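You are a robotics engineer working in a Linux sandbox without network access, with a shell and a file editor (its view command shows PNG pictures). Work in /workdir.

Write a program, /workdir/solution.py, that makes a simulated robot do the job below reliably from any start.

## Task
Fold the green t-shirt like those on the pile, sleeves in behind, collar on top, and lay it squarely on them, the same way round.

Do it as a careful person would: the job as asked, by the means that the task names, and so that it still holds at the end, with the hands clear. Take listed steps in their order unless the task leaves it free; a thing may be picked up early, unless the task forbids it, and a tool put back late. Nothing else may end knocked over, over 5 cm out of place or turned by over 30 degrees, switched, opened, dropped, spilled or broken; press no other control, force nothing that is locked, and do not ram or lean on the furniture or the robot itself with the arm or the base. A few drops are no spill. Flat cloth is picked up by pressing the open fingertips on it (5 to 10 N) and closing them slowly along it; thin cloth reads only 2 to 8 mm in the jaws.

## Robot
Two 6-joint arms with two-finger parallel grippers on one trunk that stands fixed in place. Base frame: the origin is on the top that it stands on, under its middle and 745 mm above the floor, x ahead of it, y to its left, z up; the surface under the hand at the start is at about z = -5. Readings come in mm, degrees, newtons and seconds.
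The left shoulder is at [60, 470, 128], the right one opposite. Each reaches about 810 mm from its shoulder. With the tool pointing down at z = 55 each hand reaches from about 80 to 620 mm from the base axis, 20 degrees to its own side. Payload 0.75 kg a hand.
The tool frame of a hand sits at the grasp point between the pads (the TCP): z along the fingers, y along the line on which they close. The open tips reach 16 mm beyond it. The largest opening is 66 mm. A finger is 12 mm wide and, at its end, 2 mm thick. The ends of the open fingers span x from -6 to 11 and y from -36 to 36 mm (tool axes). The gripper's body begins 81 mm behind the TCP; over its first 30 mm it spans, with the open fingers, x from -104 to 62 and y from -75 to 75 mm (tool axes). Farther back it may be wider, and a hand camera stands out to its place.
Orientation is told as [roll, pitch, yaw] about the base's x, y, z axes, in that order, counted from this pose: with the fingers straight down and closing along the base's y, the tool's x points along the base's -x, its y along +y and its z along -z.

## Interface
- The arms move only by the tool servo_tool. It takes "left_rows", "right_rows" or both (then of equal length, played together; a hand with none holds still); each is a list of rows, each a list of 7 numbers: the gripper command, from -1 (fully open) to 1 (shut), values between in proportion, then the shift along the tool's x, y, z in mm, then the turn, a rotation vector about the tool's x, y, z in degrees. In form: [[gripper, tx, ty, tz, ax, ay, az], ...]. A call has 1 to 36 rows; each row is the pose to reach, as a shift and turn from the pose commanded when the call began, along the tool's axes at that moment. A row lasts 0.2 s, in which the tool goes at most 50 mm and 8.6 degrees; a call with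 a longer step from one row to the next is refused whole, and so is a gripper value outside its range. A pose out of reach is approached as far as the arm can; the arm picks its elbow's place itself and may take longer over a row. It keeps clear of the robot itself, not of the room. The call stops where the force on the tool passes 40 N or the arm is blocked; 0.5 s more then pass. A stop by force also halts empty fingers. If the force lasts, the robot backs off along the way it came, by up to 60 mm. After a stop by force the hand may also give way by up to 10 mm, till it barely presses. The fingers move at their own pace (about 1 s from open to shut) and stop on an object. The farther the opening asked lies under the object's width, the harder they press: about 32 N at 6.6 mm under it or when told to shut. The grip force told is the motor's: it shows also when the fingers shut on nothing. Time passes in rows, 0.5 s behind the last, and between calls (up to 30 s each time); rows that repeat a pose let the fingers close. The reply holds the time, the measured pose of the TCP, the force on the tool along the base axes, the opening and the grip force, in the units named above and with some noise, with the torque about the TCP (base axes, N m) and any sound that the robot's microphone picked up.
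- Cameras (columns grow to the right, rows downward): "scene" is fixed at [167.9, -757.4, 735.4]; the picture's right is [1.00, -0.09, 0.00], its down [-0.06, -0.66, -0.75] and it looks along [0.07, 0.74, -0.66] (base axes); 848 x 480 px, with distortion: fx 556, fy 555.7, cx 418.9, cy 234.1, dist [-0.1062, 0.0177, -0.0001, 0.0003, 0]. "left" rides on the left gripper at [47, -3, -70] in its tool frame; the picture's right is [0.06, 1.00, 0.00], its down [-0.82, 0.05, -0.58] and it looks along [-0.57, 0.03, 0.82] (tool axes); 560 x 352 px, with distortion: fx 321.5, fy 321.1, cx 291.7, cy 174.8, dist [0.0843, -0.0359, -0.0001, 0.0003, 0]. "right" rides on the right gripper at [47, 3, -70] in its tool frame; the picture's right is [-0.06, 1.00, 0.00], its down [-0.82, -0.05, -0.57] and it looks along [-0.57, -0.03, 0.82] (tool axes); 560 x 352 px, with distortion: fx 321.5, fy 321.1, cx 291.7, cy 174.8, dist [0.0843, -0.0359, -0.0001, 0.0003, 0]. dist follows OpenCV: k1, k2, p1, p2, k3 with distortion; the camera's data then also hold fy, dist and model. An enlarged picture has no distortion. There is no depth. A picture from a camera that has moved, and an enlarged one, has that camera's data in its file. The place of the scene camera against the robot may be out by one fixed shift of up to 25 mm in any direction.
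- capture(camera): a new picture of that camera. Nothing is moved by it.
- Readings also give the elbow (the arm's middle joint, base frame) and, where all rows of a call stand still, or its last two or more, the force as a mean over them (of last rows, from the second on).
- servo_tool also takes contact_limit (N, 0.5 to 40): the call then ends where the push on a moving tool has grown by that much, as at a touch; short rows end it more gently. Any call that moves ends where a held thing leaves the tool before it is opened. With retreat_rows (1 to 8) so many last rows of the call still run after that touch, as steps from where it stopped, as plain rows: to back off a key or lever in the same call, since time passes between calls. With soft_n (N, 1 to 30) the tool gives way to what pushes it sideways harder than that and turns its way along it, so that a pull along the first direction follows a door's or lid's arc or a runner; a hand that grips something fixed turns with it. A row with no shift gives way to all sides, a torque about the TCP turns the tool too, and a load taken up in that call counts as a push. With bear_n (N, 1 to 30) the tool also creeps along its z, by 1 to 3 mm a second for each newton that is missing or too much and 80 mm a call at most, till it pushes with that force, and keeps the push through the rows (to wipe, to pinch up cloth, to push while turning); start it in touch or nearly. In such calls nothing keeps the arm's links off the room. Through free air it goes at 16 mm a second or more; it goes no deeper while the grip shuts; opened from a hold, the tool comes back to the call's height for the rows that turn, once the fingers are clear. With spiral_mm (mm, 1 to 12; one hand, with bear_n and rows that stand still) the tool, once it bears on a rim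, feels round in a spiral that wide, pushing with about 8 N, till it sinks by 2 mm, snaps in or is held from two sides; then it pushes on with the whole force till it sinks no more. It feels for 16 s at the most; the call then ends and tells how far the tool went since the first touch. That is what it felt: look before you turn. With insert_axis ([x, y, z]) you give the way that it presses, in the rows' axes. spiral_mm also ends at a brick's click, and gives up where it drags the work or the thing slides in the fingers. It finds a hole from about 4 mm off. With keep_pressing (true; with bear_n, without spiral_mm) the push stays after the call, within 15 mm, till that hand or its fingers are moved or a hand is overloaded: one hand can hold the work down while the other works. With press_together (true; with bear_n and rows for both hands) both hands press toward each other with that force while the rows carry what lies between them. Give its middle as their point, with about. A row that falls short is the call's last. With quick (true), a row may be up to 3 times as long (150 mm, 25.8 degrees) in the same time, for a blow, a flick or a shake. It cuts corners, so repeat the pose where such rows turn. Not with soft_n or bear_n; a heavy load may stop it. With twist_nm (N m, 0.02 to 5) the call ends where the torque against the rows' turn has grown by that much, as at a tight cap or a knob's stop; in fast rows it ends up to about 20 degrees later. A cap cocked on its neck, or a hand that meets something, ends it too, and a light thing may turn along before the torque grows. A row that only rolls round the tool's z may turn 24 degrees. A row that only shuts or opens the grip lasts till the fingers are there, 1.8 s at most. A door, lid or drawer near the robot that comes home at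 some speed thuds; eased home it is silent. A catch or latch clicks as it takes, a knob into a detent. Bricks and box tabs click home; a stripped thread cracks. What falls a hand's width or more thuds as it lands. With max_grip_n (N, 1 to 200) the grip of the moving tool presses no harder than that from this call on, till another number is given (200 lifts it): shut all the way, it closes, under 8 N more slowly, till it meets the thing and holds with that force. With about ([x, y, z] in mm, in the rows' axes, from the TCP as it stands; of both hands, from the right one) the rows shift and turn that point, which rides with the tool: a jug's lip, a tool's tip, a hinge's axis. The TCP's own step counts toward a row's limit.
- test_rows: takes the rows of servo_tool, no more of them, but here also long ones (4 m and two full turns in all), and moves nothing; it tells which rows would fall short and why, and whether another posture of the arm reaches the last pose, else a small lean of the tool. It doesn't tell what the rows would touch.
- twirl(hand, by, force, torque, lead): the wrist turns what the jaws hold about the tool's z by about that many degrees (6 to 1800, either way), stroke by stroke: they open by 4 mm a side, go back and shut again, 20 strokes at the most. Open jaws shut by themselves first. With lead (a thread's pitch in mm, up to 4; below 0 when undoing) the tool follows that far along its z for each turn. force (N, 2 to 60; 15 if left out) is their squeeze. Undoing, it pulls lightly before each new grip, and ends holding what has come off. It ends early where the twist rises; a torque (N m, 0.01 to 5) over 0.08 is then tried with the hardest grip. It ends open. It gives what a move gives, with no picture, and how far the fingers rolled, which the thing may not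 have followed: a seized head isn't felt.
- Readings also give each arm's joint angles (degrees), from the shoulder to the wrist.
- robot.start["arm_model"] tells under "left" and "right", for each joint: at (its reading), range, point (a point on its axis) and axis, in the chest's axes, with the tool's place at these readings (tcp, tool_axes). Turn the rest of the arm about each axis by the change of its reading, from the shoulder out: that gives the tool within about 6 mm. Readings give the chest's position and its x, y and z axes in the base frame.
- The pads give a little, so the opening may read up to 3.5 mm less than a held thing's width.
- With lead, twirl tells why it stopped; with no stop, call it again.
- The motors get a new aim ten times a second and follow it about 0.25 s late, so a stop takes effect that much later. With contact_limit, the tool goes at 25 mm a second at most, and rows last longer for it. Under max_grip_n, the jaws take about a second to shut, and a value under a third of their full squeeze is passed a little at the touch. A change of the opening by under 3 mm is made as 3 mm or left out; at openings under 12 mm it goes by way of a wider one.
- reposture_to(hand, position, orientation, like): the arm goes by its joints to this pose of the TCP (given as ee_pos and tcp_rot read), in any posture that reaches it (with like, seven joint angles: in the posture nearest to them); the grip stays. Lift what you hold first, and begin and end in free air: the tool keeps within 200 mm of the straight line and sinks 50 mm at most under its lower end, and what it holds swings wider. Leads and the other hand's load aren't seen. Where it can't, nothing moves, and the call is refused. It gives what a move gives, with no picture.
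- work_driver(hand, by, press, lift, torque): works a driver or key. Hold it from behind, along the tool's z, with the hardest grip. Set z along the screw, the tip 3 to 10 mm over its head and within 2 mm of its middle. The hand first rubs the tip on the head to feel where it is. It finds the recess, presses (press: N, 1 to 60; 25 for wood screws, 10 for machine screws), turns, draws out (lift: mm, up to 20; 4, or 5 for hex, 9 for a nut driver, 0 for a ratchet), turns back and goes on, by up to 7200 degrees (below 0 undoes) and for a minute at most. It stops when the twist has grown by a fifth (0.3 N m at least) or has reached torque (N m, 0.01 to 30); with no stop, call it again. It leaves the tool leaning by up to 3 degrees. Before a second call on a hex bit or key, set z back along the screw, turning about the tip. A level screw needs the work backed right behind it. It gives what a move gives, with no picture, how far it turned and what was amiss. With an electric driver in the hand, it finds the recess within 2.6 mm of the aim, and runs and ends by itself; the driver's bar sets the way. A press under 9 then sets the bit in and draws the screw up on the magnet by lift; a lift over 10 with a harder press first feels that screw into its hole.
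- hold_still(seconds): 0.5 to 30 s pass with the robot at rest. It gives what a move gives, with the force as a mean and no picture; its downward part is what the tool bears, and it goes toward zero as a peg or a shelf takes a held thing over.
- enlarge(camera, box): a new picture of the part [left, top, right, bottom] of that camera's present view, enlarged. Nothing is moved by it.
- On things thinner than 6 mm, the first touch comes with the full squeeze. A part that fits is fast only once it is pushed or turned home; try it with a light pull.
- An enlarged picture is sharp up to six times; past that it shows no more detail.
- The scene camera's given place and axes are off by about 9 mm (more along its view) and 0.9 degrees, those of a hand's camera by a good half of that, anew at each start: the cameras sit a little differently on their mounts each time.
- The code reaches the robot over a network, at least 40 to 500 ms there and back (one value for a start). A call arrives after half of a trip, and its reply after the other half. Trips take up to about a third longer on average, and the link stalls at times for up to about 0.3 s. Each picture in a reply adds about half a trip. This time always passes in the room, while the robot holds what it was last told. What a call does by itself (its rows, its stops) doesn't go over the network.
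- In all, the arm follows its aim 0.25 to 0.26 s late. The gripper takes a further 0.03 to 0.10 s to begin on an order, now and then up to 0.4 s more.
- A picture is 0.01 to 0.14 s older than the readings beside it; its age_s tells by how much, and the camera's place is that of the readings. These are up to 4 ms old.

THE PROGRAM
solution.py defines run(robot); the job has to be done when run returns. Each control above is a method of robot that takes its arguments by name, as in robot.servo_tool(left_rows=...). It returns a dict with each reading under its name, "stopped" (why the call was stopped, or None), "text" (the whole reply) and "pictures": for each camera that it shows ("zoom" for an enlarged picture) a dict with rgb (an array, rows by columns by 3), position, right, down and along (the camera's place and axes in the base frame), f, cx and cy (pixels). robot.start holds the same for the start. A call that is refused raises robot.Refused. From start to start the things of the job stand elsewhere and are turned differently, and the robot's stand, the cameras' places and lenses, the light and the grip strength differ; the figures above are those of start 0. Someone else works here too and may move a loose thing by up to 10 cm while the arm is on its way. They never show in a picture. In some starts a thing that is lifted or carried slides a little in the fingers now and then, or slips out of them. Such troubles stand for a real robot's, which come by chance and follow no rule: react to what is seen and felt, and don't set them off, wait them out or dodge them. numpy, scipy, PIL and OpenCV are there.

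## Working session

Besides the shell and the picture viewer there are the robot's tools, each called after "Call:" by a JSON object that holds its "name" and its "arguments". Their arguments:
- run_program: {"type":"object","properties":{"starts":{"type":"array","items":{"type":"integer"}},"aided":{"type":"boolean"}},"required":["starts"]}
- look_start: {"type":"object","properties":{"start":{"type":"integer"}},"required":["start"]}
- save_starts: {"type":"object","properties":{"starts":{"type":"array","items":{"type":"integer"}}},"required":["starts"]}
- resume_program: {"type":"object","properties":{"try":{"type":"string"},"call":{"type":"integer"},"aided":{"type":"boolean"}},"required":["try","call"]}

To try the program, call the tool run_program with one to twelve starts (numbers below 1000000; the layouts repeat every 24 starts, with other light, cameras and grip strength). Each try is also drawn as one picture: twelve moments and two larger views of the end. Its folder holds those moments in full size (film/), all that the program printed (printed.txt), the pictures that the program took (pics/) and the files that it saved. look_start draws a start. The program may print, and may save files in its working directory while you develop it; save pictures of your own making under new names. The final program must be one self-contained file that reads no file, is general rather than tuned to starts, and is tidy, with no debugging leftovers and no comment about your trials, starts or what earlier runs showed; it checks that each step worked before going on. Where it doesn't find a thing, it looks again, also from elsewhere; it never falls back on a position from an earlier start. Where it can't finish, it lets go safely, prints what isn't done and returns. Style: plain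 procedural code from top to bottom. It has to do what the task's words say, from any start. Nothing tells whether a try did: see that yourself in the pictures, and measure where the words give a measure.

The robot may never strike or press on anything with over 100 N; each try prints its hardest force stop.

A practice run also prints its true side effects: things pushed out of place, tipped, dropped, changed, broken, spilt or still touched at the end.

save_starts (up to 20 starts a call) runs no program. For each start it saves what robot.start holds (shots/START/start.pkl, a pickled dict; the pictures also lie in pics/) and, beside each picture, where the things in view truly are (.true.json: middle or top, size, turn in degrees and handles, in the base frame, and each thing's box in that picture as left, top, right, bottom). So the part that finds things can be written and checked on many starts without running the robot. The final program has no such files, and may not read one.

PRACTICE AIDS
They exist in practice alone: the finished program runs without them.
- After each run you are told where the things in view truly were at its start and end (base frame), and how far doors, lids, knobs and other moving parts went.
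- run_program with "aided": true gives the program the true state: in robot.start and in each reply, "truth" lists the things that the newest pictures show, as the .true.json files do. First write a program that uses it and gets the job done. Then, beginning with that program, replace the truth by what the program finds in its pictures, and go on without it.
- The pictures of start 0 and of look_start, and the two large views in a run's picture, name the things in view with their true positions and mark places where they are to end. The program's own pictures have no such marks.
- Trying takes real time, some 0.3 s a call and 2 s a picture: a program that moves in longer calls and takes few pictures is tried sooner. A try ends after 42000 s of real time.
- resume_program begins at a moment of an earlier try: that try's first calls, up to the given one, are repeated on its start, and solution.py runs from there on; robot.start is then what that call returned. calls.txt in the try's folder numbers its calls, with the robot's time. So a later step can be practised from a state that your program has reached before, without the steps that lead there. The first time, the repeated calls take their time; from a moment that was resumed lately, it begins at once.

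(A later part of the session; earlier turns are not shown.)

```bash
cd /workdir && cat src/f_carry.py
```

```text
# ---------------------------------------------------------------- pinching and carrying
# A pose is [x, y, height, line, lean x, lean y]: where the fingertips are over the table, the bearing of the
# line on which they close, and by how many degrees the fingers point away from straight down.

TIP = np.array([2.5, 0.0, 16.0])
UP = np.array([0, 0, 1.0, 0, 0, 0])
HOVER = 70.0
CARRY_TILT = 35.0
SCOOP = 34.0  # how far a finger slides to get under an edge
LEANS = np.array([(0, 0)] + [lean * heading(way) for lean in (10, 20, 30, 40, 55, 70, 85) for way in range(0, 360, 30)])
LEAN_CHANGE = np.polyval((0.01, 0.3, 0), norm(LEANS[:, None] - LEANS))  # what it costs to go from one to another


def posture(hand, pose):
    axes = rot_by(pose[..., :2:-1] * [1, -1, 0]) @ rot_z(pose[..., 3] - 90) @ DOWN
    return solve(hand, above(pose, pose[..., 2]) - axes @ TIP, axes)


def is_clear(hand, begin, end, steps):
    """Whether the hand gets from one pose to another without touching anything or flipping its wrist."""
    q = posture(hand, np.linspace(begin, end, steps + 1))
    return (clearance(hand, q) > 8).all(axis=0) & (np.abs(np.diff(q, axis=0)) < 60).all(axis=(0, -1))


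def behind_mast(hand, pose, q):
    return (np.abs(q[..., 0]) > 103) & (SIDE[hand] * pose[..., 1] < 0)


def give(hand, pose):
    """How far below the table the hand has to aim to press on it with a few newtons."""
    return 1.8 + norm(pose[:2] - SHOULDER[hand][:2]) / 165


def grasp_at(place, line, slack=15, opening=40, height=0, lean=(0, 0), choices=3):
    """A pinch along a line, give or take some degrees, with the fingers leaning across it as nearly as they can as asked."""
    return {"place": place, "line": line, "slack": slack, "opening": opening, "lean": np.array(lean), "choices": choices,
            "height": height + PILE_HEIGHT * over_pile(place), "tilts": (0,), "slide": 0, "least": 0.6}


def scoop_at(edge, inward, depth):
    """A pinch through all layers, so far in from an edge. The fingers tilt, and the lower one slides in under the cloth."""
    grasp = grasp_at(edge + depth * heading(inward), inward, opening=OPEN, choices=24)
    return dict(grasp, tilts=(42, 32), slide=depth + 10, least=7.1)


def parted(pose, grasp, opening, back=0):
    """The pose in which open fingers, if they are tilted, have their lower tip so far back from where they shut."""
    tilt = pose[4:] @ heading(grasp["line"])
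    ahead, rise = opening / 2 * heading(tilt) * bool(grasp["slide"])
    return pose + rise * UP + np.r_[(ahead - back) * heading(grasp["line"]), 0, 0, 0, 0]


def touch_down(pose, grasp):
    return parted(pose, grasp, grasp["opening"], grasp["slide"])


def pinch_poses(hand, grasp):
    """The best poses in which a hand can do a pinch, each after the degrees by which it is off what is asked."""
    if hand not in grasp:
        turn, lean, tilt, flip = np.array(list(itertools.product(
            range(-grasp["slack"], grasp["slack"] + 1, 15), range(-40, 41, 10), grasp["tilts"], (0, 180)))).T
        line = grasp["line"] + turn
        height = grasp["height"] + arm[hand]["touch"] + np.abs(lean) / 7 + tilt / 25
        poses = joined(grasp["place"], np.c_[height, line + flip], placed(np.c_[tilt, lean], 0, line))
        off = 1.3 * np.abs(turn) + norm(lean[:, None] * heading(line + 90) - grasp["lean"]) + np.abs(tilt - tilt[0])
        begins = np.array([touch_down(pose, grasp) for pose in poses])
        clear = is_clear(hand, poses - give(hand, poses[0]) * UP, begins, 1) & is_clear(hand, begins, begins + HOVER * UP, 1)
        grasp[hand] = sorted(zip(off[clear].round(), poses[clear]), key=lambda choice: choice[0])[:grasp["choices"]]
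    return grasp[hand]


def poses_along(hand, pose, stops):
    """Poses for stops, or None. The hand keeps its lean against the cloth as far as its reach allows.

    A stop is (x, y, height, turn since the pinch).
    """
    lean = seen_from(pose[4:], 0, pose[3]).clip((-CARRY_TILT, -90), (CARRY_TILT, 90))
    stops, leans = np.array(stops)[:, None], placed(LEANS + lean, 0, pose[3])
    goals = joined(stops + (0, 0, 0, pose[3]), placed(leans, 0, stops[..., 3]))
    q = posture(hand, goals)
    costs = np.where((clearance(hand, q) > 8) & ~behind_mast(hand, goals, q), norm(LEANS * [1, 1.5]), np.inf)
    for i in reversed(range(len(stops) - 1)) if np.isfinite(costs.min(axis=1)).all() else ():
        flips = np.abs(q[i, :, None, 3::2] - q[i + 1, :, 3::2]).max(axis=-1) > 190
        costs[i] += np.where(flips, np.inf, LEAN_CHANGE + costs[i + 1]).min(axis=1)
    poses, last = [pose], 0
    for choices, cost in zip(goals, costs + costs.min(axis=1).max()):
        batches = np.split(np.argsort(cost + LEAN_CHANGE[last])[:np.isfinite(cost).sum()], [4])
        last = next((i for batch in batches if len(batch) for i in batch[is_clear(hand, poses[-1], choices[batch], 6)]), None)
        if last is None:
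            return None
        poses.append(choices[last])
    return poses


def rows_through(poses, paces, calm=0):
    """Postures, one a row, that take the hands through their poses together, or None.

    The first legs, so many as are to be calm, are smoothed over one swing of hanging cloth, so that it ends at rest.
    """
    changes = np.diff(list(poses.values()), axis=1)
    counts = np.maximum(norm(changes[..., :3]) / paces, norm(changes[..., 3:]) / (0.2 * np.array(paces) + 2)).max(axis=0)
    rows = {}
    for hand, way in poses.items():
        legs = [np.linspace(a, b, int(count) + 2)[1:] for a, b, count in zip(way, way[1:], counts)]
        if calm:
            legs[:calm] = [ndimage.uniform_filter1d(np.vstack([way[0], *legs[:calm], way[calm], way[calm]]), 5, 0, mode="nearest")]
        rows[hand] = posture(hand, np.vstack(legs))
    return rows if np.isfinite(list(rows.values())).all() and arms_apart(rows) else None


def arms_apart(rows, margin=8):
    """Whether two arms keep clear of each other and of the cloth that is stretched between their hands."""
    if len(rows) == 1:
        return True
    left, right = (arm_balls(hand, rows[hand]) for hand in HANDS)
    cloth = np.linspace(left[:, -1], right[:, -1], 12, axis=1)
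    return gap(left, right).min() > margin and gap(cloth, np.hstack([left[:, 2:11], right[:, 2:11]])).min() > 0


def from_mast(first, second):
    """How far a straight edge of cloth between two points stays from the mast."""
    return gap(joined(np.linspace(first, second, 12, axis=-2)[..., :3], [0]), MAST_BALLS)


def passes_mast(stops, level=np.inf):
    """Whether the cloth between the hands, or what hangs from it down to some level, gets past the mast on their way."""
    ways = [np.minimum(np.linspace(way[:-1], way[1:], 8), (np.inf, np.inf, level, 0)) for way in stops.values()]
    return np.all(from_mast(ways[0], ways[-1]) > np.minimum(ways[0][..., 2] / 5, 25))


def twists_in(way):
    """By how much a hand's lean against the cloth has changed at each stop."""
    return [norm(pose[4:] - placed(way[1][4:], 0, pose[3] - way[1][3])) for pose in way[1:-1]]


def plan_carry(grasps, stops, paces, calm=0):
    """How the hands pinch and carry cloth through stops, at so many mm a row to each. None if they cannot."""
    if not passes_mast(stops):
        return None
    choices = []
    for hand, grasp in grasps.items():
        away = stops[hand][-1] + np.r_[-0.5 * grasp["slide"] * heading(grasp["line"] + stops[hand][-1][3]), HOVER - grasp["slide"] / 2, 0]
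        ways = [(off, poses_along(hand, pose, stops[hand] + [away])) for off, pose in pinch_poses(hand, grasp)]
        choices.append([(off + np.mean(twists_in(way)) + twists_in(way)[-1], off, way, posture(hand, np.array(way)))
                        for off, way in ways if way])
        if not choices[-1]:
            return None
    for choice in sorted(itertools.product(*choices), key=lambda choice: sum(option[0] for option in choice)):
        _, offs, poses, postures = (dict(zip(grasps, column)) for column in zip(*choice))
        legs = {"carry": ({hand: way[:-1] for hand, way in poses.items()}, paces, calm),
                "away": ({hand: way[-2:] for hand, way in poses.items()}, (45,)),
                "down": ({hand: [touch_down(way[0], grasps[hand]) + rise * UP for rise in (HOVER, HOVER, 9, -give(hand, way[0]))]
                          for hand, way in poses.items()}, (40, 31, 8))}
        plan = arms_apart(postures) and {name: rows_through(*leg) for name, leg in legs.items()}
        if plan and all(plan.values()):
            return dict(plan, grasps=grasps, poses=poses, off=sum(offs.values()),
                        twist=np.max([twists_in(way) for way in poses.values()]))
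    return None


def play(rows, opening):
    return drive({hand: [(q, opening) for q in way] for hand, way in rows.items()})


def let_go(hands):
    """Open the fingers where they are, rise and draw the arms in."""
    play({hand: [arm[hand]["q"]] for hand in hands}, OPEN)
    for hand in hands:
        tcp, axes = tool_pose(hand, arm[hand]["q"])
        q = solve(hand, tcp + [0, 0, 40] - 30 * axes[:, 2], axes)
        if np.isfinite(q[0]) and tcp[2] < world["table"] + 100:
            play({hand: joint_steps(arm[hand]["q"], q)}, OPEN)
        tuck(hand)


def tip_height(hand):
    tcp, axes = tool_pose(hand, true_joints(hand))
    return (tcp + axes @ TIP)[2] - world["table"]


def closing(hand, pose, grasp, press):
    """The rows in which fingers that have touched down slide in, if they are to, and shut."""
    width = reading(hand, "width").clip(0, OPEN)
    pose, depth = pose + UP * (tip_height(hand) - parted(pose, grasp, width)[2]), press * give(hand, pose)
    steps = [(width, 0, depth), (SHUT, 0, depth)]
    if grasp["slide"]:
        outside, under = (grasp["slide"] - np.array([0, SCOOP])) * (width > 50)
        steps = [*np.linspace((width, outside, -2.5), (width, under, -2.5), 5),
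                 *np.linspace((width, under, 0), (SHUT, 0, 0), 7), (SHUT, 0, 0)]
    rows = [(posture(hand, parted(pose, grasp, width, back) - depth * UP), width) for width, back, depth in steps]
    return [(arm[hand]["q"] if np.isnan(q[0]) else q, width) for q, width in rows]


def pinch(plan, opening):
    """Set the open fingertips down on the cloth, press with a few newtons and shut them. True if all hold cloth."""
    grasps, poses = plan["grasps"], {hand: way[0] for hand, way in plan["poses"].items()}
    play({hand: way[1:] for hand, way in plan["down"].items()}, opening)
    if any(tip_height(hand) > touch_down(pose, grasps[hand])[2] + 22 for hand, pose in poses.items()):
        return False
    for press in (1.0, -0.5):
        if drive({hand: closing(hand, pose, grasps[hand], press) for hand, pose in poses.items()}):
            for hand, pose in poses.items():
                arm[hand]["touch"] = np.clip(arm[hand]["touch"] + np.clip((tip_height(hand) - pose[2]) / 2, -3, 1.5), -4, 10)
            return all(reading(hand, "width") > grasp["least"] for hand, grasp in grasps.items())
    return False


def come_over(plan, opening):
    """Bring the hands over their pinches, in whichever order they get past each other."""
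    for order in (list(plan["down"]), list(plan["down"])[::-1]):
        tuck(OTHER[order[0]])
        if all(go_to(hand, plan["down"][hand][0], opening, make_room=False) for hand in order):
            return True
    return False


def carry_out(plan):
    """Pinch, carry and let go. True if the cloth stayed in the fingers all the way."""
    hands = list(plan["grasps"])
    opening = max(grasp["opening"] for grasp in plan["grasps"].values())
    log("PLAN", *[f"{h[0]} {w[0]} -> {w[-2]}" for h, w in plan["poses"].items()])  #DBG
    done = (come_over(plan, opening) and pinch(plan, opening) and play(plan["carry"], SHUT)
            and all(reading(hand, "width") > 0.3 for hand in hands))
    if done and play({hand: [arm[hand]["q"], *way] for hand, way in plan["away"].items()}, 26):
        for hand in hands:
            tuck(hand)
    else:
        let_go(hands)
    log("RESULT", done)  #DBG
    return done
```

```bash
cd /workdir && cat src/g_shirt.py
```

```text
# ---------------------------------------------------------------- seeing the shirt

BULK = 1.5e6  # the shirt's area times its thickness, however it is folded


def look_at(place, shift=(0, 0), height=500):
    """A list with a picture from over a place, by whichever hand gets there."""
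    for hand in sorted(HANDS, key=lambda hand: norm(place - SHOULDER[hand][:2])):
        tuck(OTHER[hand])
        pictures = look_from(hand, above(place + shift, height), above(place), np.copysign(150, arm[hand]["q"][5]))
        if pictures:
            return pictures
    return []


def outline_of(mask):
    contours = cv2.findContours(mask.astype(np.uint8), cv2.RETR_EXTERNAL, cv2.CHAIN_APPROX_NONE)[0]
    return max(contours, key=len)[:, 0, ::-1] * CELL - EXTENT


def cloth_pixels(picture):
    """One where a picture shows green cloth or its print, zero elsewhere, and a half where it is too dark to tell."""
    green = ndimage.binary_fill_holes(greenness(picture["rgb"]) > 0.15)
    light = cv2.GaussianBlur(picture["rgb"][..., 0], (0, 0), 0.8)
    return np.maximum(green, 0.49 * (light < 0.25 * np.percentile(light, 90))).astype(np.float32)


def from_above(pictures, height):
    """Cloth and colours on a level, each cell as it shows from most nearly overhead, and how often it shows."""
    total, weights, count = 0, 1e-12, 0
    for picture in pictures:
        if height not in picture:
            layers, shown = on_map(picture, np.dstack([np.uint8(255 * cloth_pixels(picture)), picture["rgb"]]), above(GRID, height))
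            eye = camera_pose(picture)[0]
            picture[height] = layers, (shown / (1 + (norm(GRID - eye[:2]) / (0.2 * eye[2])) ** 2) ** 4).astype(np.float32)
        layers, weight = picture[height]
        total, weights, count = total + layers * weight[..., None], weights + weight, count + (weight > 0)
    layers = total / weights[..., None]
    return layers[..., 0] > 127, layers[..., 1:], count


def print_pose(printed, colours):
    """The middle of the three eggs on the shirt and the way to its collar, or None if they do not all show."""
    depth, eggs = cv2.GaussianBlur(distance_to(~printed), (0, 0), 2), []
    for _ in range(3):
        if depth.max() < 6:
            return None
        distance = norm(GRID - GRID.reshape(-1, 2)[depth.argmax()])
        egg = printed & (distance < 20)
        red, _, blue = colours[egg].mean(axis=0)
        eggs.append((blue / red, *GRID[egg].mean(axis=0)))
        depth[distance < 28] = 0
    orange, white, blue = np.array(sorted(eggs))[:, 1:]
    if 60 < norm(blue - orange) < 100 and norm(orange + blue - 2 * white) < 22:
        return white, bearing(blue - orange) + 90
    return None


def shirt_in(pictures, where, height=4):
    """The shirt as some pictures show it in a part of the map, or None, and how many of them show each cell."""
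    cloth, colours, count = from_above(pictures, height)
    cloth = without_specks(cloth & where, 3)
    main, rest = largest_part(cloth), without_specks(cloth & largest_part(distance_to(cloth) < 22), 20)
    parted_by_print = (rest & ~main).any()
    mask = ndimage.binary_fill_holes(largest_part(~without_specks(~(main | rest), 36 if parted_by_print else 5)))
    if mask.sum() * CELL ** 2 < 12000:
        return None, count
    inner = distance_to(~mask) > 6
    printed = inner & (colours[..., 0] > 1.45 * np.median(colours[inner, 0]))
    return {"mask": mask, "outline": outline_of(mask), "middle": GRID[mask].mean(axis=0), "outside": distance_to(mask),
            "area": mask.sum() * CELL ** 2, "print": GRID[printed], "eggs": print_pose(printed, colours), "light": colours[..., 1],
            "room": distance_to(~where)}, count


def see_shirt(near):
    """Look at the shirt from several places, till all of its outline has shown twice. None if it is not on the table."""
    pictures, target, shirt, first = [], near, None, DICE.uniform(0, 360)
    for k in range(9):
        pictures += look_at(target, 70 * heading(first + 137 * k), 520 - 40 * (k % 3))
        if not pictures:
            continue
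        shirt, count = shirt_in(pictures, free_top())
        missing = world["top"] & ((shirt["outside"] < 12) & (count < 2) if shirt else (norm(GRID) < 650) & (count == 0))
        if shirt and k >= 2 and missing.sum() * CELL ** 2 < 300 * (k - 1):
            break
        target = GRID[largest_part(missing)].mean(axis=0) if missing.any() else shirt["middle"] if shirt else near
    if shirt and shirt["area"] < 80000:
        shirt = shirt_in(pictures, free_top(), round(BULK / shirt["area"] / 2))[0]
    if shirt: save_state("shirt", shirt=dict(shirt, pictures=pictures, outside=None, light=None, room=None))  #DBG
    return shirt


def see_pile(corners):
    """Pictures from over some corners of the pile."""
    return [picture for corner in corners
            for picture in look_at(placed(0.2 * PILE_SIZE * corner, *world["pile"]), placed(0.22 * PILE_SIZE * corner, 0, world["pile"][1]), 420)]


def relief(pictures, points):
    """How high the cloth lies over a grid of points, or zero: the level at which its grain matches best between pictures."""
    def soft(image, radius):
        return cv2.GaussianBlur(image, (0, 0), radius)

    images = []
    for picture in pictures:
        light = np.log(picture["rgb"].sum(axis=2, dtype=np.float32) + 20)
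        bare = without_specks((cloth_pixels(picture) < 0.5) & (in_view(picture) > 0), 24)
        images.append(np.dstack([soft(light, 1) - soft(light, 3), ~ndimage.binary_fill_holes(~bare)]))
    levels, matches = np.arange(0, 130, 3), [np.full(points.shape[:2], -2.0)]
    for level in levels[1:]:
        views, shown = map(np.array, zip(*[on_map(*view, above(points, level)) for view in zip(pictures, images)]))
        grain = shown * np.array([view / np.sqrt(soft(view ** 2, 2) + 1e-6) for view in views[..., 0]])
        count = shown.sum(axis=0)
        match = soft((grain.sum(axis=0) ** 2 - (grain ** 2).sum(axis=0)) / np.maximum(count ** 2 - count, 6), 2)
        matches.append(np.where((shown * views[..., 1] < 0.5).all(axis=0) & (count > 2), match, -3))
    return ndimage.median_filter(levels[np.argmax(matches, axis=0)], 5)


def pile_is_bare():
    """Whether the pile's own print shows. If it does, note where the pile lies now."""
    views = []
    for corners in ([(1, 1), (-1, -1)], [(-1, 1), (0, 0), (1, -1)]):
        views += prints_near(see_pile(corners), placed((-EGGS_BELOW_MIDDLE, 0), *world["pile"]), 135)
        if len(views) > 1:
            places = np.array([[back_project(picture, eggs, height) for picture, eggs in views] for height in range(130)])
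            eggs = places[places.std(axis=1).sum(axis=(1, 2)).argmin()].mean(axis=0)
            log("PILE", eggs[:, 2].mean() - world["table"], eggs[:, :2].mean(axis=0) - placed((-EGGS_BELOW_MIDDLE, 0), *world["pile"]))  #DBG
            if abs(eggs[0, 2] - world["table"] - EGG_HEIGHT) < 7:
                set_pile(eggs)
                return True
    return False


# ---------------------------------------------------------------- the shirt's pattern
# In the pattern x runs from the hem to the collar. A fold is (bearing, distance): what lies beyond that line is
# turned over. A lie is [x, y, angle] of the pattern on the table, followed by its folds.

HEM, ARMPIT, CUFF, SLEEVE_TIP, SEAM, NECK, COLLAR = HALF_PATTERN = np.array(
    [[0, 158], [243, 158], [234, 197], [315, 237], [378, 147], [411, 67], [426, 52]], float)
MIRROR = np.array([1, -1])
PATTERN = np.vstack([HALF_PATTERN, [417, 0], HALF_PATTERN[::-1] * MIRROR])
BODY = PATTERN[np.abs(PATTERN[:, 1]) <= HEM[1]]
SHOULDERS = (NECK + SEAM) / 2 * np.array([(1, 1), MIRROR])
EGGS = np.array([263.0, 0.0])
PRINT = EGGS + ([[x, y] for x in (-15, 0, 15) for y in (-41, 0, 41)] + [[50, y] for y in (-55, -20, 20, 55)])
BEND = 14.0  # the length of cloth that a fold takes up
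SIDE_FOLD = np.array([(16, 85), (386, 85)], float)  # the pinches for a side's fold
TOP_LENGTH = 228.0  # from the points of the collar to the last fold


def turned_over(points, fold):
    out = heading(fold[0])
    beyond = np.maximum(points @ out - fold[1], 0)[..., None]
    return points - (2 * beyond - np.minimum(beyond, BEND)) * out


def on_table(points, lie):
    """Where points of the pattern have got to."""
    for fold in lie[3:].reshape(-1, 2):
        points = turned_over(points, fold)
    return placed(points, lie[:2], lie[2])


def cut(polygon, beyond):
    """The part of a polygon in which a linear measure, given at its corners, is above zero."""
    corners = []
    for i in range(len(polygon)):
        if (beyond[i - 1] > 0) != (beyond[i] > 0):
            corners.append(polygon[i] + (polygon[i - 1] - polygon[i]) * beyond[i] / (beyond[i] - beyond[i - 1]))
        if beyond[i] > 0:
            corners.append(polygon[i])
    return np.reshape(corners, (-1, 2))


def layers_of(lie, pattern=PATTERN):
    """The flat pieces between the folds, as polygons on the table."""
    layers = [pattern]
    for fold in lie[3:].reshape(-1, 2):
        pieces = [cut(layer, side * (layer @ heading(fold[0]) - fold[1] - bend))
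                  for side, bend in ((-1, 0), (1, BEND)) for layer in layers]
        layers = [turned_over(piece, fold) for piece in pieces if len(piece)]
    return [placed(layer, lie[:2], lie[2]).astype(np.float32) for layer in layers]


def inside(polygon, points):
    return np.array([cv2.pointPolygonTest(polygon, point, True) for point in np.reshape(points, (-1, 2)).tolist()])


def rim_of(polygon, step):
    return np.vstack([np.linspace(a, b, int(norm(b - a) / step) + 1, endpoint=False)
                      for a, b in zip(polygon, np.roll(polygon, -1, axis=0))])


def refined(shirt, lie, sleeves=1.0):
    """The lie near a given one that fits the shirt's outline best, and by how much it misses on average.

    Cloth that is missing from the sleeves counts with the weight given, and cloth beyond the bare table very little.
    """
    outline, rim = shirt["outline"][::len(shirt["outline"]) // 90], rim_of(PATTERN, 35)
    outline, outside = outline[at(shirt["room"], outline) > 6], np.minimum(shirt["outside"], shirt["room"] + shirt["outside"] / 8)
    weights = np.where(np.abs(rim[:, 1]) > HEM[1], sleeves, 1.0)

    def misfit(x):
        whole, body = (np.max([inside(layer, outline) for layer in layers_of(x, part)], axis=0) for part in (PATTERN, BODY))
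        beyond = ndimage.map_coordinates(outside, (on_table(rim, x).T + EXTENT) / CELL, float, order=1)
        return np.r_[sleeves * whole + (1 - sleeves) * np.clip(0, body, whole), weights * beyond, 0.01 * (x - lie)]

    fit = least_squares(lambda x: misfit(lie + x - 1000), np.full(len(lie), 1000.0), diff_step=2e-4, loss="soft_l1",
                        f_scale=4, max_nfev=25, ftol=1e-3)
    return lie + fit.x - 1000, np.abs(fit.fun[:-len(lie)]).sum() / len(outline)


def profile(points, middle):
    """How far points reach from a middle in 72 directions."""
    return ((points - middle) @ np.array([heading(angle) for angle in range(0, 360, 5)]).T).max(axis=0)


def fit_one_fold(shirt):
    """The lie with one fold that explains the shirt's outline best, and by how much it misses."""
    def middle(points):
        moments = cv2.moments(cv2.convexHull(points.astype(np.float32)))
        return np.array([moments["m10"], moments["m01"]]) / moments["m00"]

    seen, guesses = profile(shirt["outline"], middle(shirt["outline"])), []
    for angle, depth in itertools.product(range(0, 360, 10), range(0, 260, 25)):
        fold = [angle, (PATTERN @ heading(angle)).max() - depth]
        corners = np.vstack(layers_of(np.r_[0, 0, 0, fold]))
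        own = profile(corners, middle(corners))
        errors = [norm(np.roll(own, k) - seen) for k in range(72)]
        turn = 5 * np.argmin(errors)
        guesses.append((min(errors), np.r_[placed(-middle(corners), middle(shirt["outline"]), turn), turn, fold]))
    tried = []
    for _, lie in sorted(guesses, key=lambda guess: guess[0]):
        if len(tried) < 14 and all(np.abs(wrap(lie[2:4] - other[2:4])).max() > 22 for other in tried):
            tried.append(lie)
    return min((refined(shirt, lie) for lie in tried), key=lambda fit: fit[1])


def flatness(shirt):
    """The share of the body round the print that the cloth fills, in all or near the hem, as far as it is over the bare table."""
    if not shirt["eggs"]:
        return 0
    body = np.mgrid[0:SEAM[0]:5, -HEM[1]:HEM[1]:5].T.reshape(-1, 2)
    places = placed(body - EGGS, *shirt["eggs"])
    filled, shown = at(shirt["mask"], places), at(shirt["room"], places) > 4
    near_hem = shown & (np.abs(body[:, 0] - 40) < 16)
    return min(filled[shown].mean(), filled[near_hem].sum() / max(near_hem.sum(), 1) + 0.02)


def recognise(shirt):
    """The lie, flat or with one fold, that explains the outline. None if there is none, or if the print tells it."""
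    if shirt["area"] > 113000:
        if shirt["eggs"]:
            return None
        lie, miss = min((refined(shirt, np.r_[placed((-215, 0), shirt["middle"], turn), turn], 0.1)
                         for turn in range(0, 360, 45)), key=lambda fit: fit[1])
        log("FIT flat", lie, miss)  #DBG
        if miss < 14:
            return lie
    if shirt["area"] > 78000:
        lie, miss = fit_one_fold(shirt)
        log("FIT", lie, miss)  #DBG
        if miss < 11:
            return lie
    return None


def corners_of(shirt):
    return cv2.approxPolyDP(cv2.convexHull(shirt["outline"].astype(np.float32)), 6, True)[:, 0].astype(float)


def find_hem(shirt):
    """The ends of the straight edge that looks most like the hem, or None."""
    found = []
    for ends in map(np.array, itertools.permutations(corners_of(shirt), 2)):
        length, edge = norm(ends[1] - ends[0]), np.linspace(*ends, 15)
        x, y = seen_from(shirt["outline"], edge[7], bearing(ends[1] - ends[0])).T
        bend = max(-y.min(), at(shirt["outside"], edge).max())
        if 235 < length < 335 and bend < 24:
            blunt = max(np.abs(x[y < 70]).max() - length / 2 - 10, 0)
            near_print = max(190 - np.median(norm(shirt["print"] - edge[7])), 0) if len(shirt["print"]) > 60 else 0
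            found.append((abs(length - 305) / 2 + bend + blunt + near_print, ends))
    doubt, ends = min(found, key=lambda item: item[0], default=(np.inf, None))
    DBG["doubt"] = doubt  #DBG
    return ends if doubt < 50 else None


def lies_face_up(shirt, lie):
    """Whether the front is uppermost in the part of the shirt that is not turned over."""
    spots = on_table(PRINT, lie)
    shows = np.array([(norm(shirt["print"] - spot) < 20).sum() > 12 for spot in spots])
    layers = layers_of(lie)
    if len(layers) == 1:
        return shows.mean() > 0.3
    light = np.log(shirt["light"] + 5).astype(np.float32)
    creases = cv2.dilate(cv2.morphologyEx(light, cv2.MORPH_BLACKHAT, np.ones((7, 7))), np.ones((11, 11)))
    turned = PRINT @ heading(lie[3]) > lie[4]
    scores = {}
    for top in (0, 1):
        rim = rim_of(layers[top], 8)
        rim = rim[inside(layers[1 - top], rim) > 20]
        open_to_view = (turned == top) | (inside(layers[top], spots) < 0)
        for up in (False, True):
            expected = open_to_view & (turned != up)
            scores[up, top] = (10 * np.median(at(creases, rim)) if len(rim) else 0) - (expected != shows).sum()
    log("face", scores)  #DBG
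    return max(scores, key=scores.get)[0]
```

```bash
cd /workdir && cat src/h_spread.py
```

```text
# ---------------------------------------------------------------- spreading the shirt out

ROOMY = np.array([300.0, 0.0])  # where both hands move most freely


def ease_map(hand, height, line):
    """A coarse map of a hand's ease. It may lean across the line of a pinch, or any way if there is no line."""
    leans = LEANS[::2] if line is None else np.outer((0, 20, -20, 30, -30, 40, -40), heading(line + 90))
    poses = joined(GRID[::10, ::10], [height + 10])
    where = free_top() if line is not None else distance_to(world["top"]) < 40 + 10 * height
    todo = where[::10, ::10] & (norm(poses - SHOULDER[hand]) < 850)
    need = np.full(todo.shape, 100.0)
    for lean, turn in itertools.product(leans, range(0, 360, 90) if line is None else (line, line + 180)):
        q = posture(hand, joined(poses[todo], [turn], lean))
        clear = (clearance(hand, q) > 8) & ~behind_mast(hand, poses[todo], q)
        need[todo] = np.where(clear, norm(lean) * (0.4 if line is None else 1.1), 100)
        todo &= need == 100
    return ndimage.gaussian_filter(-need ** 2 / 100, 0.7)


def ease(hand, points, height=0, line=None):
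    """Zero where a hand gets with its fingers upright, and down to -100 the more it has to lean to get there."""
    key = hand, 140 * round(height / 140), None if line is None else round(line / 15) % 12 * 15
    if key not in world:
        world[key] = ease_map(*key)
    return ndimage.map_coordinates(world[key], (points.T + EXTENT) / (10 * CELL), order=1, cval=-100)


def ease_for_both(first, second, turns=(0, 45, 90, 135)):
    """The ease of two pinches, whichever hand does which. They may be turned so far against the line between them."""
    def best(hand, points):
        return np.max([ease(hand, points, 0, bearing(first[0] - second[0]) + turn) for turn in turns], axis=0)

    return np.max([best("left", left) + best("right", right) - 0.2 * np.maximum(0, 40 + right[:, 1] - left[:, 1])
                   for left, right in ((first, second), (second, first))], axis=0)


def sites(shape, reach, angles=range(0, 360, 10)):
    """Scores, places and angles at which a shape fits on the table and is in reach, the best first."""
    footprint = np.vstack([rim_of(shape, 60), rim_of((shape + shape.mean(axis=0)) / 2, 90)])
    room = np.minimum(depth_in(world["top"]), 3 * depth_in(~pile_cells(8))).clip(None, 50)
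    lattice = GRID[::10, ::10][world["top"][::10, ::10]]
    found = []
    for angle in angles:
        fit = at(room, lattice[:, None] + placed(footprint, 0, angle))
        fit = fit.mean(axis=1) + np.interp(fit.min(axis=1), (-300, -50, 50), (-90, -30, 30))
        fit -= np.maximum(inside(shape.astype(np.float32), seen_from(0, lattice, angle)) + 65, 0) ** 2 / 130
        stays_up = at(world["top"], lattice[:, None] + placed(footprint, 0, angle)).mean(axis=1) > 0.72
        fits = stays_up & (fit >= min(-90, fit.max()))
        score = fit[fits] + reach(lambda point: placed(point, lattice[fits], angle))
        found.append(joined(score[:, None], lattice[fits], [angle]))
    found = np.vstack(found)
    found = found[found[:, 0] > -150]
    while len(found):
        score, *origin, angle = found[found[:, 0].argmax()]
        yield score, np.array(origin), angle
        found = found[(norm(found[:, 1:3] - origin) > 35) | (np.abs(wrap(found[:, 3] - angle)) > 15)]


def edge_grasp(shirt, point, inset=16, line=None):
    """A pinch just inside a point of the shirt's outline, along a line or else inward."""
    cloth = GRID[shirt["mask"]]
    inward = unit(cloth[norm(cloth - point) < 45].mean(axis=0) - point)
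    return grasp_at(point + inset * inward, bearing(inward) if line is None else line, 90, choices=4)


def corner_near(shirt, place, outward, within=45):
    """The point of the outline, near a place, that reaches farthest in a direction."""
    outline = shirt["outline"]
    distances = norm(outline - place)
    return outline[np.argmax(outline @ unit(outward) - 0.3 * distances - 5 * np.maximum(distances - within, 0))]


def hang_by_one(grasp):
    """A plan to lift the shirt by one place till it hangs free, and to trail it out on the table."""
    length = 500
    shape = np.array([(0, 20), (-420, 105), (-length, 90), (-length, -90), (-420, -105), (0, -20)])
    for hand in sorted(HANDS, key=lambda hand: norm(grasp["place"] - SHOULDER[hand][:2])):
        if not pinch_poses(hand, grasp):
            continue
        found = sites(shape, lambda put: ease(hand, put((0, 0))) + ease(hand, put((-length, 0)), length)
                      + 2 * ease_for_both(put((0, 0)), put((30 - length, 0))))
        for _, end, angle in itertools.islice(found, 100):
            begin = placed((-length - 10, 0), end, angle)
            turn = wrap(angle - grasp["line"] + 180)
            stops = [(*grasp["place"], grasp["height"] + 60, 0), (*(0.6 * grasp["place"] + 0.4 * begin), 330, 0.4 * turn),
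                     (*begin, length + 30, turn), (*(begin + end) / 2, length / 2 + 20, turn), (*end, 12, turn)]
            plan = plan_carry({hand: grasp}, {hand: stops}, (35, 80, 80, 50, 50), 3)
            if plan:
                return dict(plan, trail=angle, middle=(begin + end) / 2)
    return None


def trailing(depth, short=0):
    """The ways (ahead, height) of two hands that lay out hanging cloth of some depth, or short of its lowest part."""
    run = depth + 30 - short
    return np.array([[(-run, depth + 25), (-run, run + 10) if short else (-run / 2, run / 2), (0, 12)]] * 2)


def stops_on(way, end, angle, turn=0):
    return [(*(end + ahead * heading(angle)), height, turn) for ahead, height in way]


def lay_at(grasps, ends, turn, angle, ways, pace):
    """A plan for the hands to lift cloth, turn it and follow their ways, which lead along a bearing to their ends."""
    places = np.array([grasp["place"] for grasp in grasps.values()])
    begins, top, middle = ends + ways[:, 0, :1] * heading(angle), ways[0, 0, 1] + 7, places.mean(axis=0)
    shares, options = np.array([[0.2], [0.6]]), []
    straight = middle + shares * (begins.mean(axis=0) - middle)
    for detour in (0, 0.3, 0.6, 1):
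        swung = placed((places - middle)[:, None], straight + detour * (ROOMY - straight), shares[:, 0] * turn)
        stops = {hand: [(*places[i], 60, 0), (*swung[i, 0], 0.8 * top, 0.2 * turn), (*swung[i, 1], top + 10, 0.6 * turn),
                        (*begins[i], top, turn)] + stops_on(ways[i], ends[i], angle, turn) for i, hand in enumerate(grasps)}
        reach = sum(ease(hand, points, top).sum() for hand, points in zip(grasps, swung))
        options.append((reach - 11 * detour + 30 * passes_mast(stops, 100) + 300 * passes_mast(stops), stops))
    stops = max(options, key=lambda option: option[0])[1]
    return plan_carry(grasps, stops, [35, 1.5 * pace, 1.5 * pace, 1.2 * pace, 8] + [pace] * (len(ways[0]) - 1), 4)


def hang_by_two(grasps, width, shape, ways, later, sides=(1, -1), pace=50, flaw=lambda plan: max(plan["twist"] - 55, 0)):
    """A plan to lift the shirt by two places, stretch it between them and lay it out on the table along two ways.

    The shape that it takes lies behind the grasps (x below zero), which end at y = +-width / 2; a side of -1 mirrors it.
    Later tells the ease of the next pinch, given a function that puts points of the shape where they come to lie.
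    A plan's flaw is taken off its score.
    """
    options, ends = [], np.array([(0, width / 2), (0, -width / 2)])
    for hands, side in itertools.product((HANDS, HANDS[::-1]), sides):
        def reach(put):
            backs = [put(side * end + (way[:, 0].min(), 0)) for end, way in zip(ends, ways)]
            now = sum(ease(hand, put(side * end)) + ease(hand, back, ways[0, 0, 1]) for hand, end, back in zip(hands, ends, backs))
            low, high = (from_mast(*(above(back, height) for back in backs)) for height in (100, ways[0, 0, 1]))
            return 3 * now + np.minimum(low - 60, 0) / 3 - 200 * (high < 25) + 2 * later(lambda point: put(np.multiply(point, (1, side))))

        if all(pinch_poses(hand, grasp) for hand, grasp in zip(hands, grasps)):
            across = bearing(grasps[0]["place"] - grasps[1]["place"]) - 90 * side
            found = itertools.islice(sites(shape * [1, side], reach, across + np.arange(-160, 161, 10)), 100)
            options += [(score + DICE.uniform(0, 4), origin, angle, angle - across, hands, side) for score, origin, angle in found]
    best, bar = None, -150
    for score, origin, angle, turn, hands, side in sorted(options, reverse=True):
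        plan = score > bar and lay_at(dict(zip(hands, grasps)), placed(side * ends, origin, angle), turn, angle, ways, pace)
        if plan:
            plan.update(middle=origin + shape[:, 0].mean() * heading(angle), score=score - flaw(plan))
            if plan["score"] > (best["score"] if best else -150):
                best = plan
            bar = max(bar, plan["score"]) + 6
    return best


def best_of(plans):
    return max(filter(None, plans), key=lambda plan: plan["score"], default=None)


def ways_to_stretch(shirt, trail, least):
    """Named plans for a shirt that has been trailed out along a bearing: take it by both ends, or else by the far one."""
    outline = shirt["outline"]
    held = outline[np.argmax(outline @ heading(trail))]
    far = outline[np.argmax(norm(outline - held))]
    log("LENGTH", norm(far - held))  #DBG
    grasps = [edge_grasp(shirt, end) for end in (held, far)]
    width = norm(grasps[0]["place"] - grasps[1]["place"])
    shape = np.array([(0, 0.52), (-150, 0.42), (-290, 0.22), (-290, -0.22), (-150, -0.42), (0, -0.52)]) * (1, width)

    def shoulders(put):
        return sum(ease_for_both(put((-150, 190 * side)), put((-270, 30 * side))) for side in (1, -1)) / 3

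    yield "stretch", width > least and hang_by_two(grasps, width, shape, trailing(280), shoulders)
    yield "trail", hang_by_one(edge_grasp(shirt, far))


def lay_flat(grasps, pair, side, spare):
    """A plan to lay the shirt flat by grasps at two points of its pattern, named clockwise. Side -1 turns it over."""
    def local(points):
        return seen_from(points, pair.mean(axis=0), bearing(pair[0] - pair[1]) - 90)

    def later(put):
        return np.max([ease_for_both(*map(put, local(SIDE_FOLD * (1, side))), [90]) for side in (1, -1)], axis=0)

    width, depth, sideways = norm(pair[0] - pair[1]) - spare, -local(PATTERN)[:, 0].min() - 15, pair[0, 0] != pair[1, 0]
    plans = [hang_by_two(grasps, width, local(PATTERN if sideways else BODY), trailing(depth), later, [side])]
    if sideways and not (plans[0] and plans[0]["score"] > -40):
        plans.append(hang_by_two(grasps, width, local(BODY), trailing(depth, 140), later, [side]))
    return best_of(plans)


def lay_by(shirt, places, pair, side):
    """A plan to lay the shirt flat by two places on its outline, which are two given points of its pattern."""
    line, inset = bearing(places[0] - places[1]), 12 if pair[0, 0] > SEAM[0] else 16
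    spare = 10 if pair[0, 0] > SEAM[0] else max(norm(pair[0] - pair[1]) - norm(places[0] - places[1]), 28)
    return lay_flat([edge_grasp(shirt, place, inset, line) for place in places], pair, side, spare)


def open_places(shirt, lie, pair):
    """Where two points of the pattern are on the shirt's outline, if both lie open there."""
    layers, places = layers_of(lie), on_table(pair, lie)
    for point, place in zip(pair, places):
        if sum(inside(layer, place)[0] > -12 for layer in layers) > 1 and abs(point @ heading(lie[3]) - lie[4]) > 50:
            return None
    if pair[0, 0] > SEAM[0]:
        found = np.array([corner_near(shirt, place, np.zeros(2)) for place in places])
        neck_shows = at(shirt["outside"], on_table(np.array([NECK, NECK * MIRROR]), lie)).max() < 14
        return found if neck_shows and norm(found - places).max() < 22 else None
    found = np.array([corner_near(shirt, place, place - shirt["middle"]) for place in places])
    return found if norm(found - places).max() < 65 and abs(norm(found[0] - found[1]) - norm(places[0] - places[1])) < 75 else None


def lays_from(shirt, lie, side):
    """Plans to lay a shirt whose lie is known flat, the best first. Side -1 turns it over.

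    Cloth that is turned over in the fingers leaves a flap beyond them, so pinches that are not turned count for more.
    """
    pairs = {"shoulders": (SHOULDERS, 80, 25), "hem": ((HEM * MIRROR, HEM), 65, 50),
             "left side": ((HEM, SLEEVE_TIP), 35, 0), "right side": ((SLEEVE_TIP * MIRROR, HEM * MIRROR), 35, 0)}
    plans = []
    for name, (pair, *merits) in pairs.items():
        places = open_places(shirt, lie, np.array(pair))
        plan = places is not None and lay_by(shirt, places, np.array(pair), side)
        if plan:
            turned = np.mean([(len(lie) > 3 and point @ heading(lie[3]) > lie[4]) != (side < 0) for point in pair])
            merit = np.interp(turned, (0, 1), merits) - norm(places - on_table(np.array(pair), lie)).mean() / 2
            plans.append((DICE.uniform(0, 10) + merit + plan["score"], name, plan))
        if places is not None: log("OPTION", name, side, plan and np.array([turned, merit, plan["score"], plan["twist"]]))  #DBG
    return [item[1:] for item in sorted(plans, reverse=True)]


def lay_again(shirt, lie, side):
    """A plan to take a shirt with one fold by that fold's ends and lay it with its shoulders in reach. Side -1 turns it over."""
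    x, y = seen_from(shirt["outline"], 0, lie[2] + lie[3]).T
    grasps = [edge_grasp(shirt, shirt["outline"][np.argmax(end * y + 1.5 * x)]) for end in (1, -1)]
    first, second = (grasp["place"] for grasp in grasps)
    shape, shoulders = (seen_from(points, (first + second) / 2, bearing(first - second) - 90)
                        for points in (corners_of(shirt), on_table(SHOULDERS, lie)))
    return norm(first - second) > 350 and hang_by_two(grasps, norm(first - second), shape, trailing(-shape[:, 0].min()),
                                                      lambda put: ease_for_both(*map(put, shoulders)), [side])


def ways_to_flatten(shirt):
    """Named plans to lay the shirt flat, face up if that can be done, by places that its print, outline or hem tell."""
    lie, hem = recognise(shirt), find_hem(shirt)
    if lie is not None:
        side = 1 if lies_face_up(shirt, lie) else -1
        lays = lays_from(shirt, lie, side)
        if len(lie) > 3 and open_places(shirt, lie, SHOULDERS) is not None:
            upward = side * np.sign(lie[4] - SHOULDERS.mean(axis=0) @ heading(lie[3]))
            if upward < 0 or "shoulders" not in dict(lays):
                yield "again", lay_again(shirt, lie, upward)
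        yield from lays
    if shirt["eggs"]:
        yield from lays_from(shirt, np.r_[placed(-EGGS, *shirt["eggs"]), shirt["eggs"][1]], 1)
    if hem is not None:
        wide, printed = shirt["area"] > 90000, len(shirt["print"]) > 60
        for way in (1, -1) if not wide else (1,) if printed else (-1, 1):
            yield "edge", lay_by(shirt, hem[::-1], np.array([HEM * MIRROR, HEM]), way)
        if wide:
            yield from lays_from(shirt, np.r_[hem.mean(axis=0), bearing(hem[1] - hem[0]) + 90], 1 if printed else -1)
    if lie is not None and not (side > 0 and shirt["area"] > 95000):
        yield from lays_from(shirt, lie, -side)


def ways_to_shake_out(shirt, last):
    """Plans to hang the shirt from a place that sticks out, away from where two hands held it last."""
    held = [way[-1][:2] for way in last["poses"].values()] if len(last.get("poses", ())) == 2 else []

    def merit(corner):
        return DICE.uniform(0, 15) + norm(corner - shirt["middle"]) + min([200] + [norm(corner - end) for end in held])

    for corner in sorted(corners_of(shirt), key=merit, reverse=True):
        yield hang_by_one(edge_grasp(shirt, corner))
    for place in DICE.choice(GRID[shirt["mask"]], 20):
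        yield hang_by_one(grasp_at(place, 0, 90, height=10))
```

```bash
cd /workdir && cat dev/t_onto.py; cat dev/sub.py; cat dev/t_chk.py; cat dev/sum.sh; ls cache | head -50; ls runs | tail -14
```

```text
# t_onto.py worlds : where can a packet lie for the transfer to be plannable
import sys; A=sys.argv[1:]; sys.argv=sys.argv[:1]
exec(open('/workdir/dev/ideal.py').read())
ims=[]
for k in eval(A[0]+','):
    load(k); im,px=mapim(); R=np.random.default_rng(0); n=ok=0; WHY.clear(); t=time.time(); room=depth_in(free_top())
    while n<int(A[1]):
        c=R.uniform((-600,-500),(600,500)); a=R.uniform(-180,180)
        if at(room,placed(box(-115,115,95),c,a)).min()<10: continue
        if ease_for_both(*(placed([(40,y)],c,a) for y in (-60,60)),[0])[0]<-40: continue
        n+=1; p=sol.lift_onto_pile(sol.ideal(c-47*heading(a),a,-66)); ok+=bool(p); t1=time.time(); q=not p and len(A)>2 and sol.draw_aside(sol.ideal(c-47*heading(a),a,-66)); q is False or print(bool(q),round(time.time()-t1),end='; ')
        cv2.arrowedLine(im,px(c),px(c+50*heading(a)),(0,150,0) if p else (0,0,255) if q else (255,0,0),2,tipLength=.3)
    print(k,np.round(world['pile'][0]),round(world['pile'][1]),ok,n,round(time.time()-t),dict(WHY.most_common(9)))
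    cv2.arrowedLine(im,px(world['pile'][0]),px(world['pile'][0]+90*heading(world['pile'][1])),(0,0,255),3)
    ims.append((im[140:740,150:750],str(k)))
show([i[0] for i in ims],4,400,[i[1] for i in ims])
def sub(f,a,b):
    f='/workdir/'+(f if '/' in f else 'src/'+f+'.py'); s=open(f).read(); assert s.count(a)==1,(f,a,s.count(a)); open(f,'w').write(s.replace(a,b))
def setfn(f,name,text):
    import re
    f='/workdir/'+(f if '/' in f else 'src/'+f+'.py'); s=open(f).read(); m=re.search(r'^def '+name+r'\(.*?(?=^\S|\Z)',s,re.S|re.M); assert m,(f,name)
    open(f,'w').write(s[:m.start()]+(text.strip('\n')+'\n\n\n' if text.strip() else '')+s[m.end():])
exec(open('/workdir/dev/ld.py').read())
for n in sys.argv[1].split(','):
    r,s,k=n.replace('.',':').split(':'); d=f'{r}_start{s}'; st=state(d,'shirt',int(k)); P=[pic(d,i) for i in st['shirt']['pictures']]; L=['']
    sol.log=lambda *a:L.append(f"{list(a[1].values())} {a[2]}"); print(n,round(misfit_on_pile(P),2),L[-1])
#!/bin/bash
date; for d in runs/$1_start*; do echo "== ${d#*start}: $(grep -E '^(STEP|RESULT|FIT|[A-Za-z._]*(Error|Trouble|Refused))' $d/log.txt | sed -E 's/^FIT.*\] ([0-9]+\.[0-9]).*/[\1]/; s/STEP //; s/RESULT True//; s/RESULT False/FAIL/; s/OPTIONS up (.).* over (.)[a-z]* \{.*/u\1o\2/; s/ True//' | tr '\n' ' ' | tr -s ' ')"; done
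011_start0_00.pkz
011_start0_01.pkz
011_start0_02.pkz
011_start0_03.pkz
011_start12_00.pkz
011_start12_01.pkz
011_start12_02.pkz
011_start12_03.pkz
011_start13_00.pkz
011_start13_01.pkz
011_start13_02.pkz
011_start13_03.pkz
011_start16_00.pkz
011_start16_01.pkz
011_start16_02.pkz
011_start16_03.pkz
011_start19_00.pkz
011_start19_01.pkz
011_start19_02.pkz
011_start19_03.pkz
011_start21_00.pkz
011_start21_01.pkz
011_start21_02.pkz
011_start21_03.pkz
011_start23_00.pkz
011_start23_01.pkz
011_start23_02.pkz
011_start23_03.pkz
011_start2_00.pkz
011_start2_01.pkz
011_start2_02.pkz
011_start2_03.pkz
011_start3_00.pkz
011_start3_01.pkz
011_start3_02.pkz
011_start3_03.pkz
011_start4_00.pkz
011_start4_01.pkz
011_start4_02.pkz
011_start4_03.pkz
011_start5_00.pkz
011_start5_01.pkz
011_start5_02.pkz
011_start5_03.pkz
013_start0_00.pkz
013_start0_01.pkz
013_start0_02.pkz
013_start0_03.pkz
013_start0_04.pkz
013_start0_05.pkz
041_start70
042_start33
044_start100
044_start101
044_start103
044_start105
044_start108
044_start109
044_start111
044_start114
044_start116
044_start119
044_start98
044_start99
```

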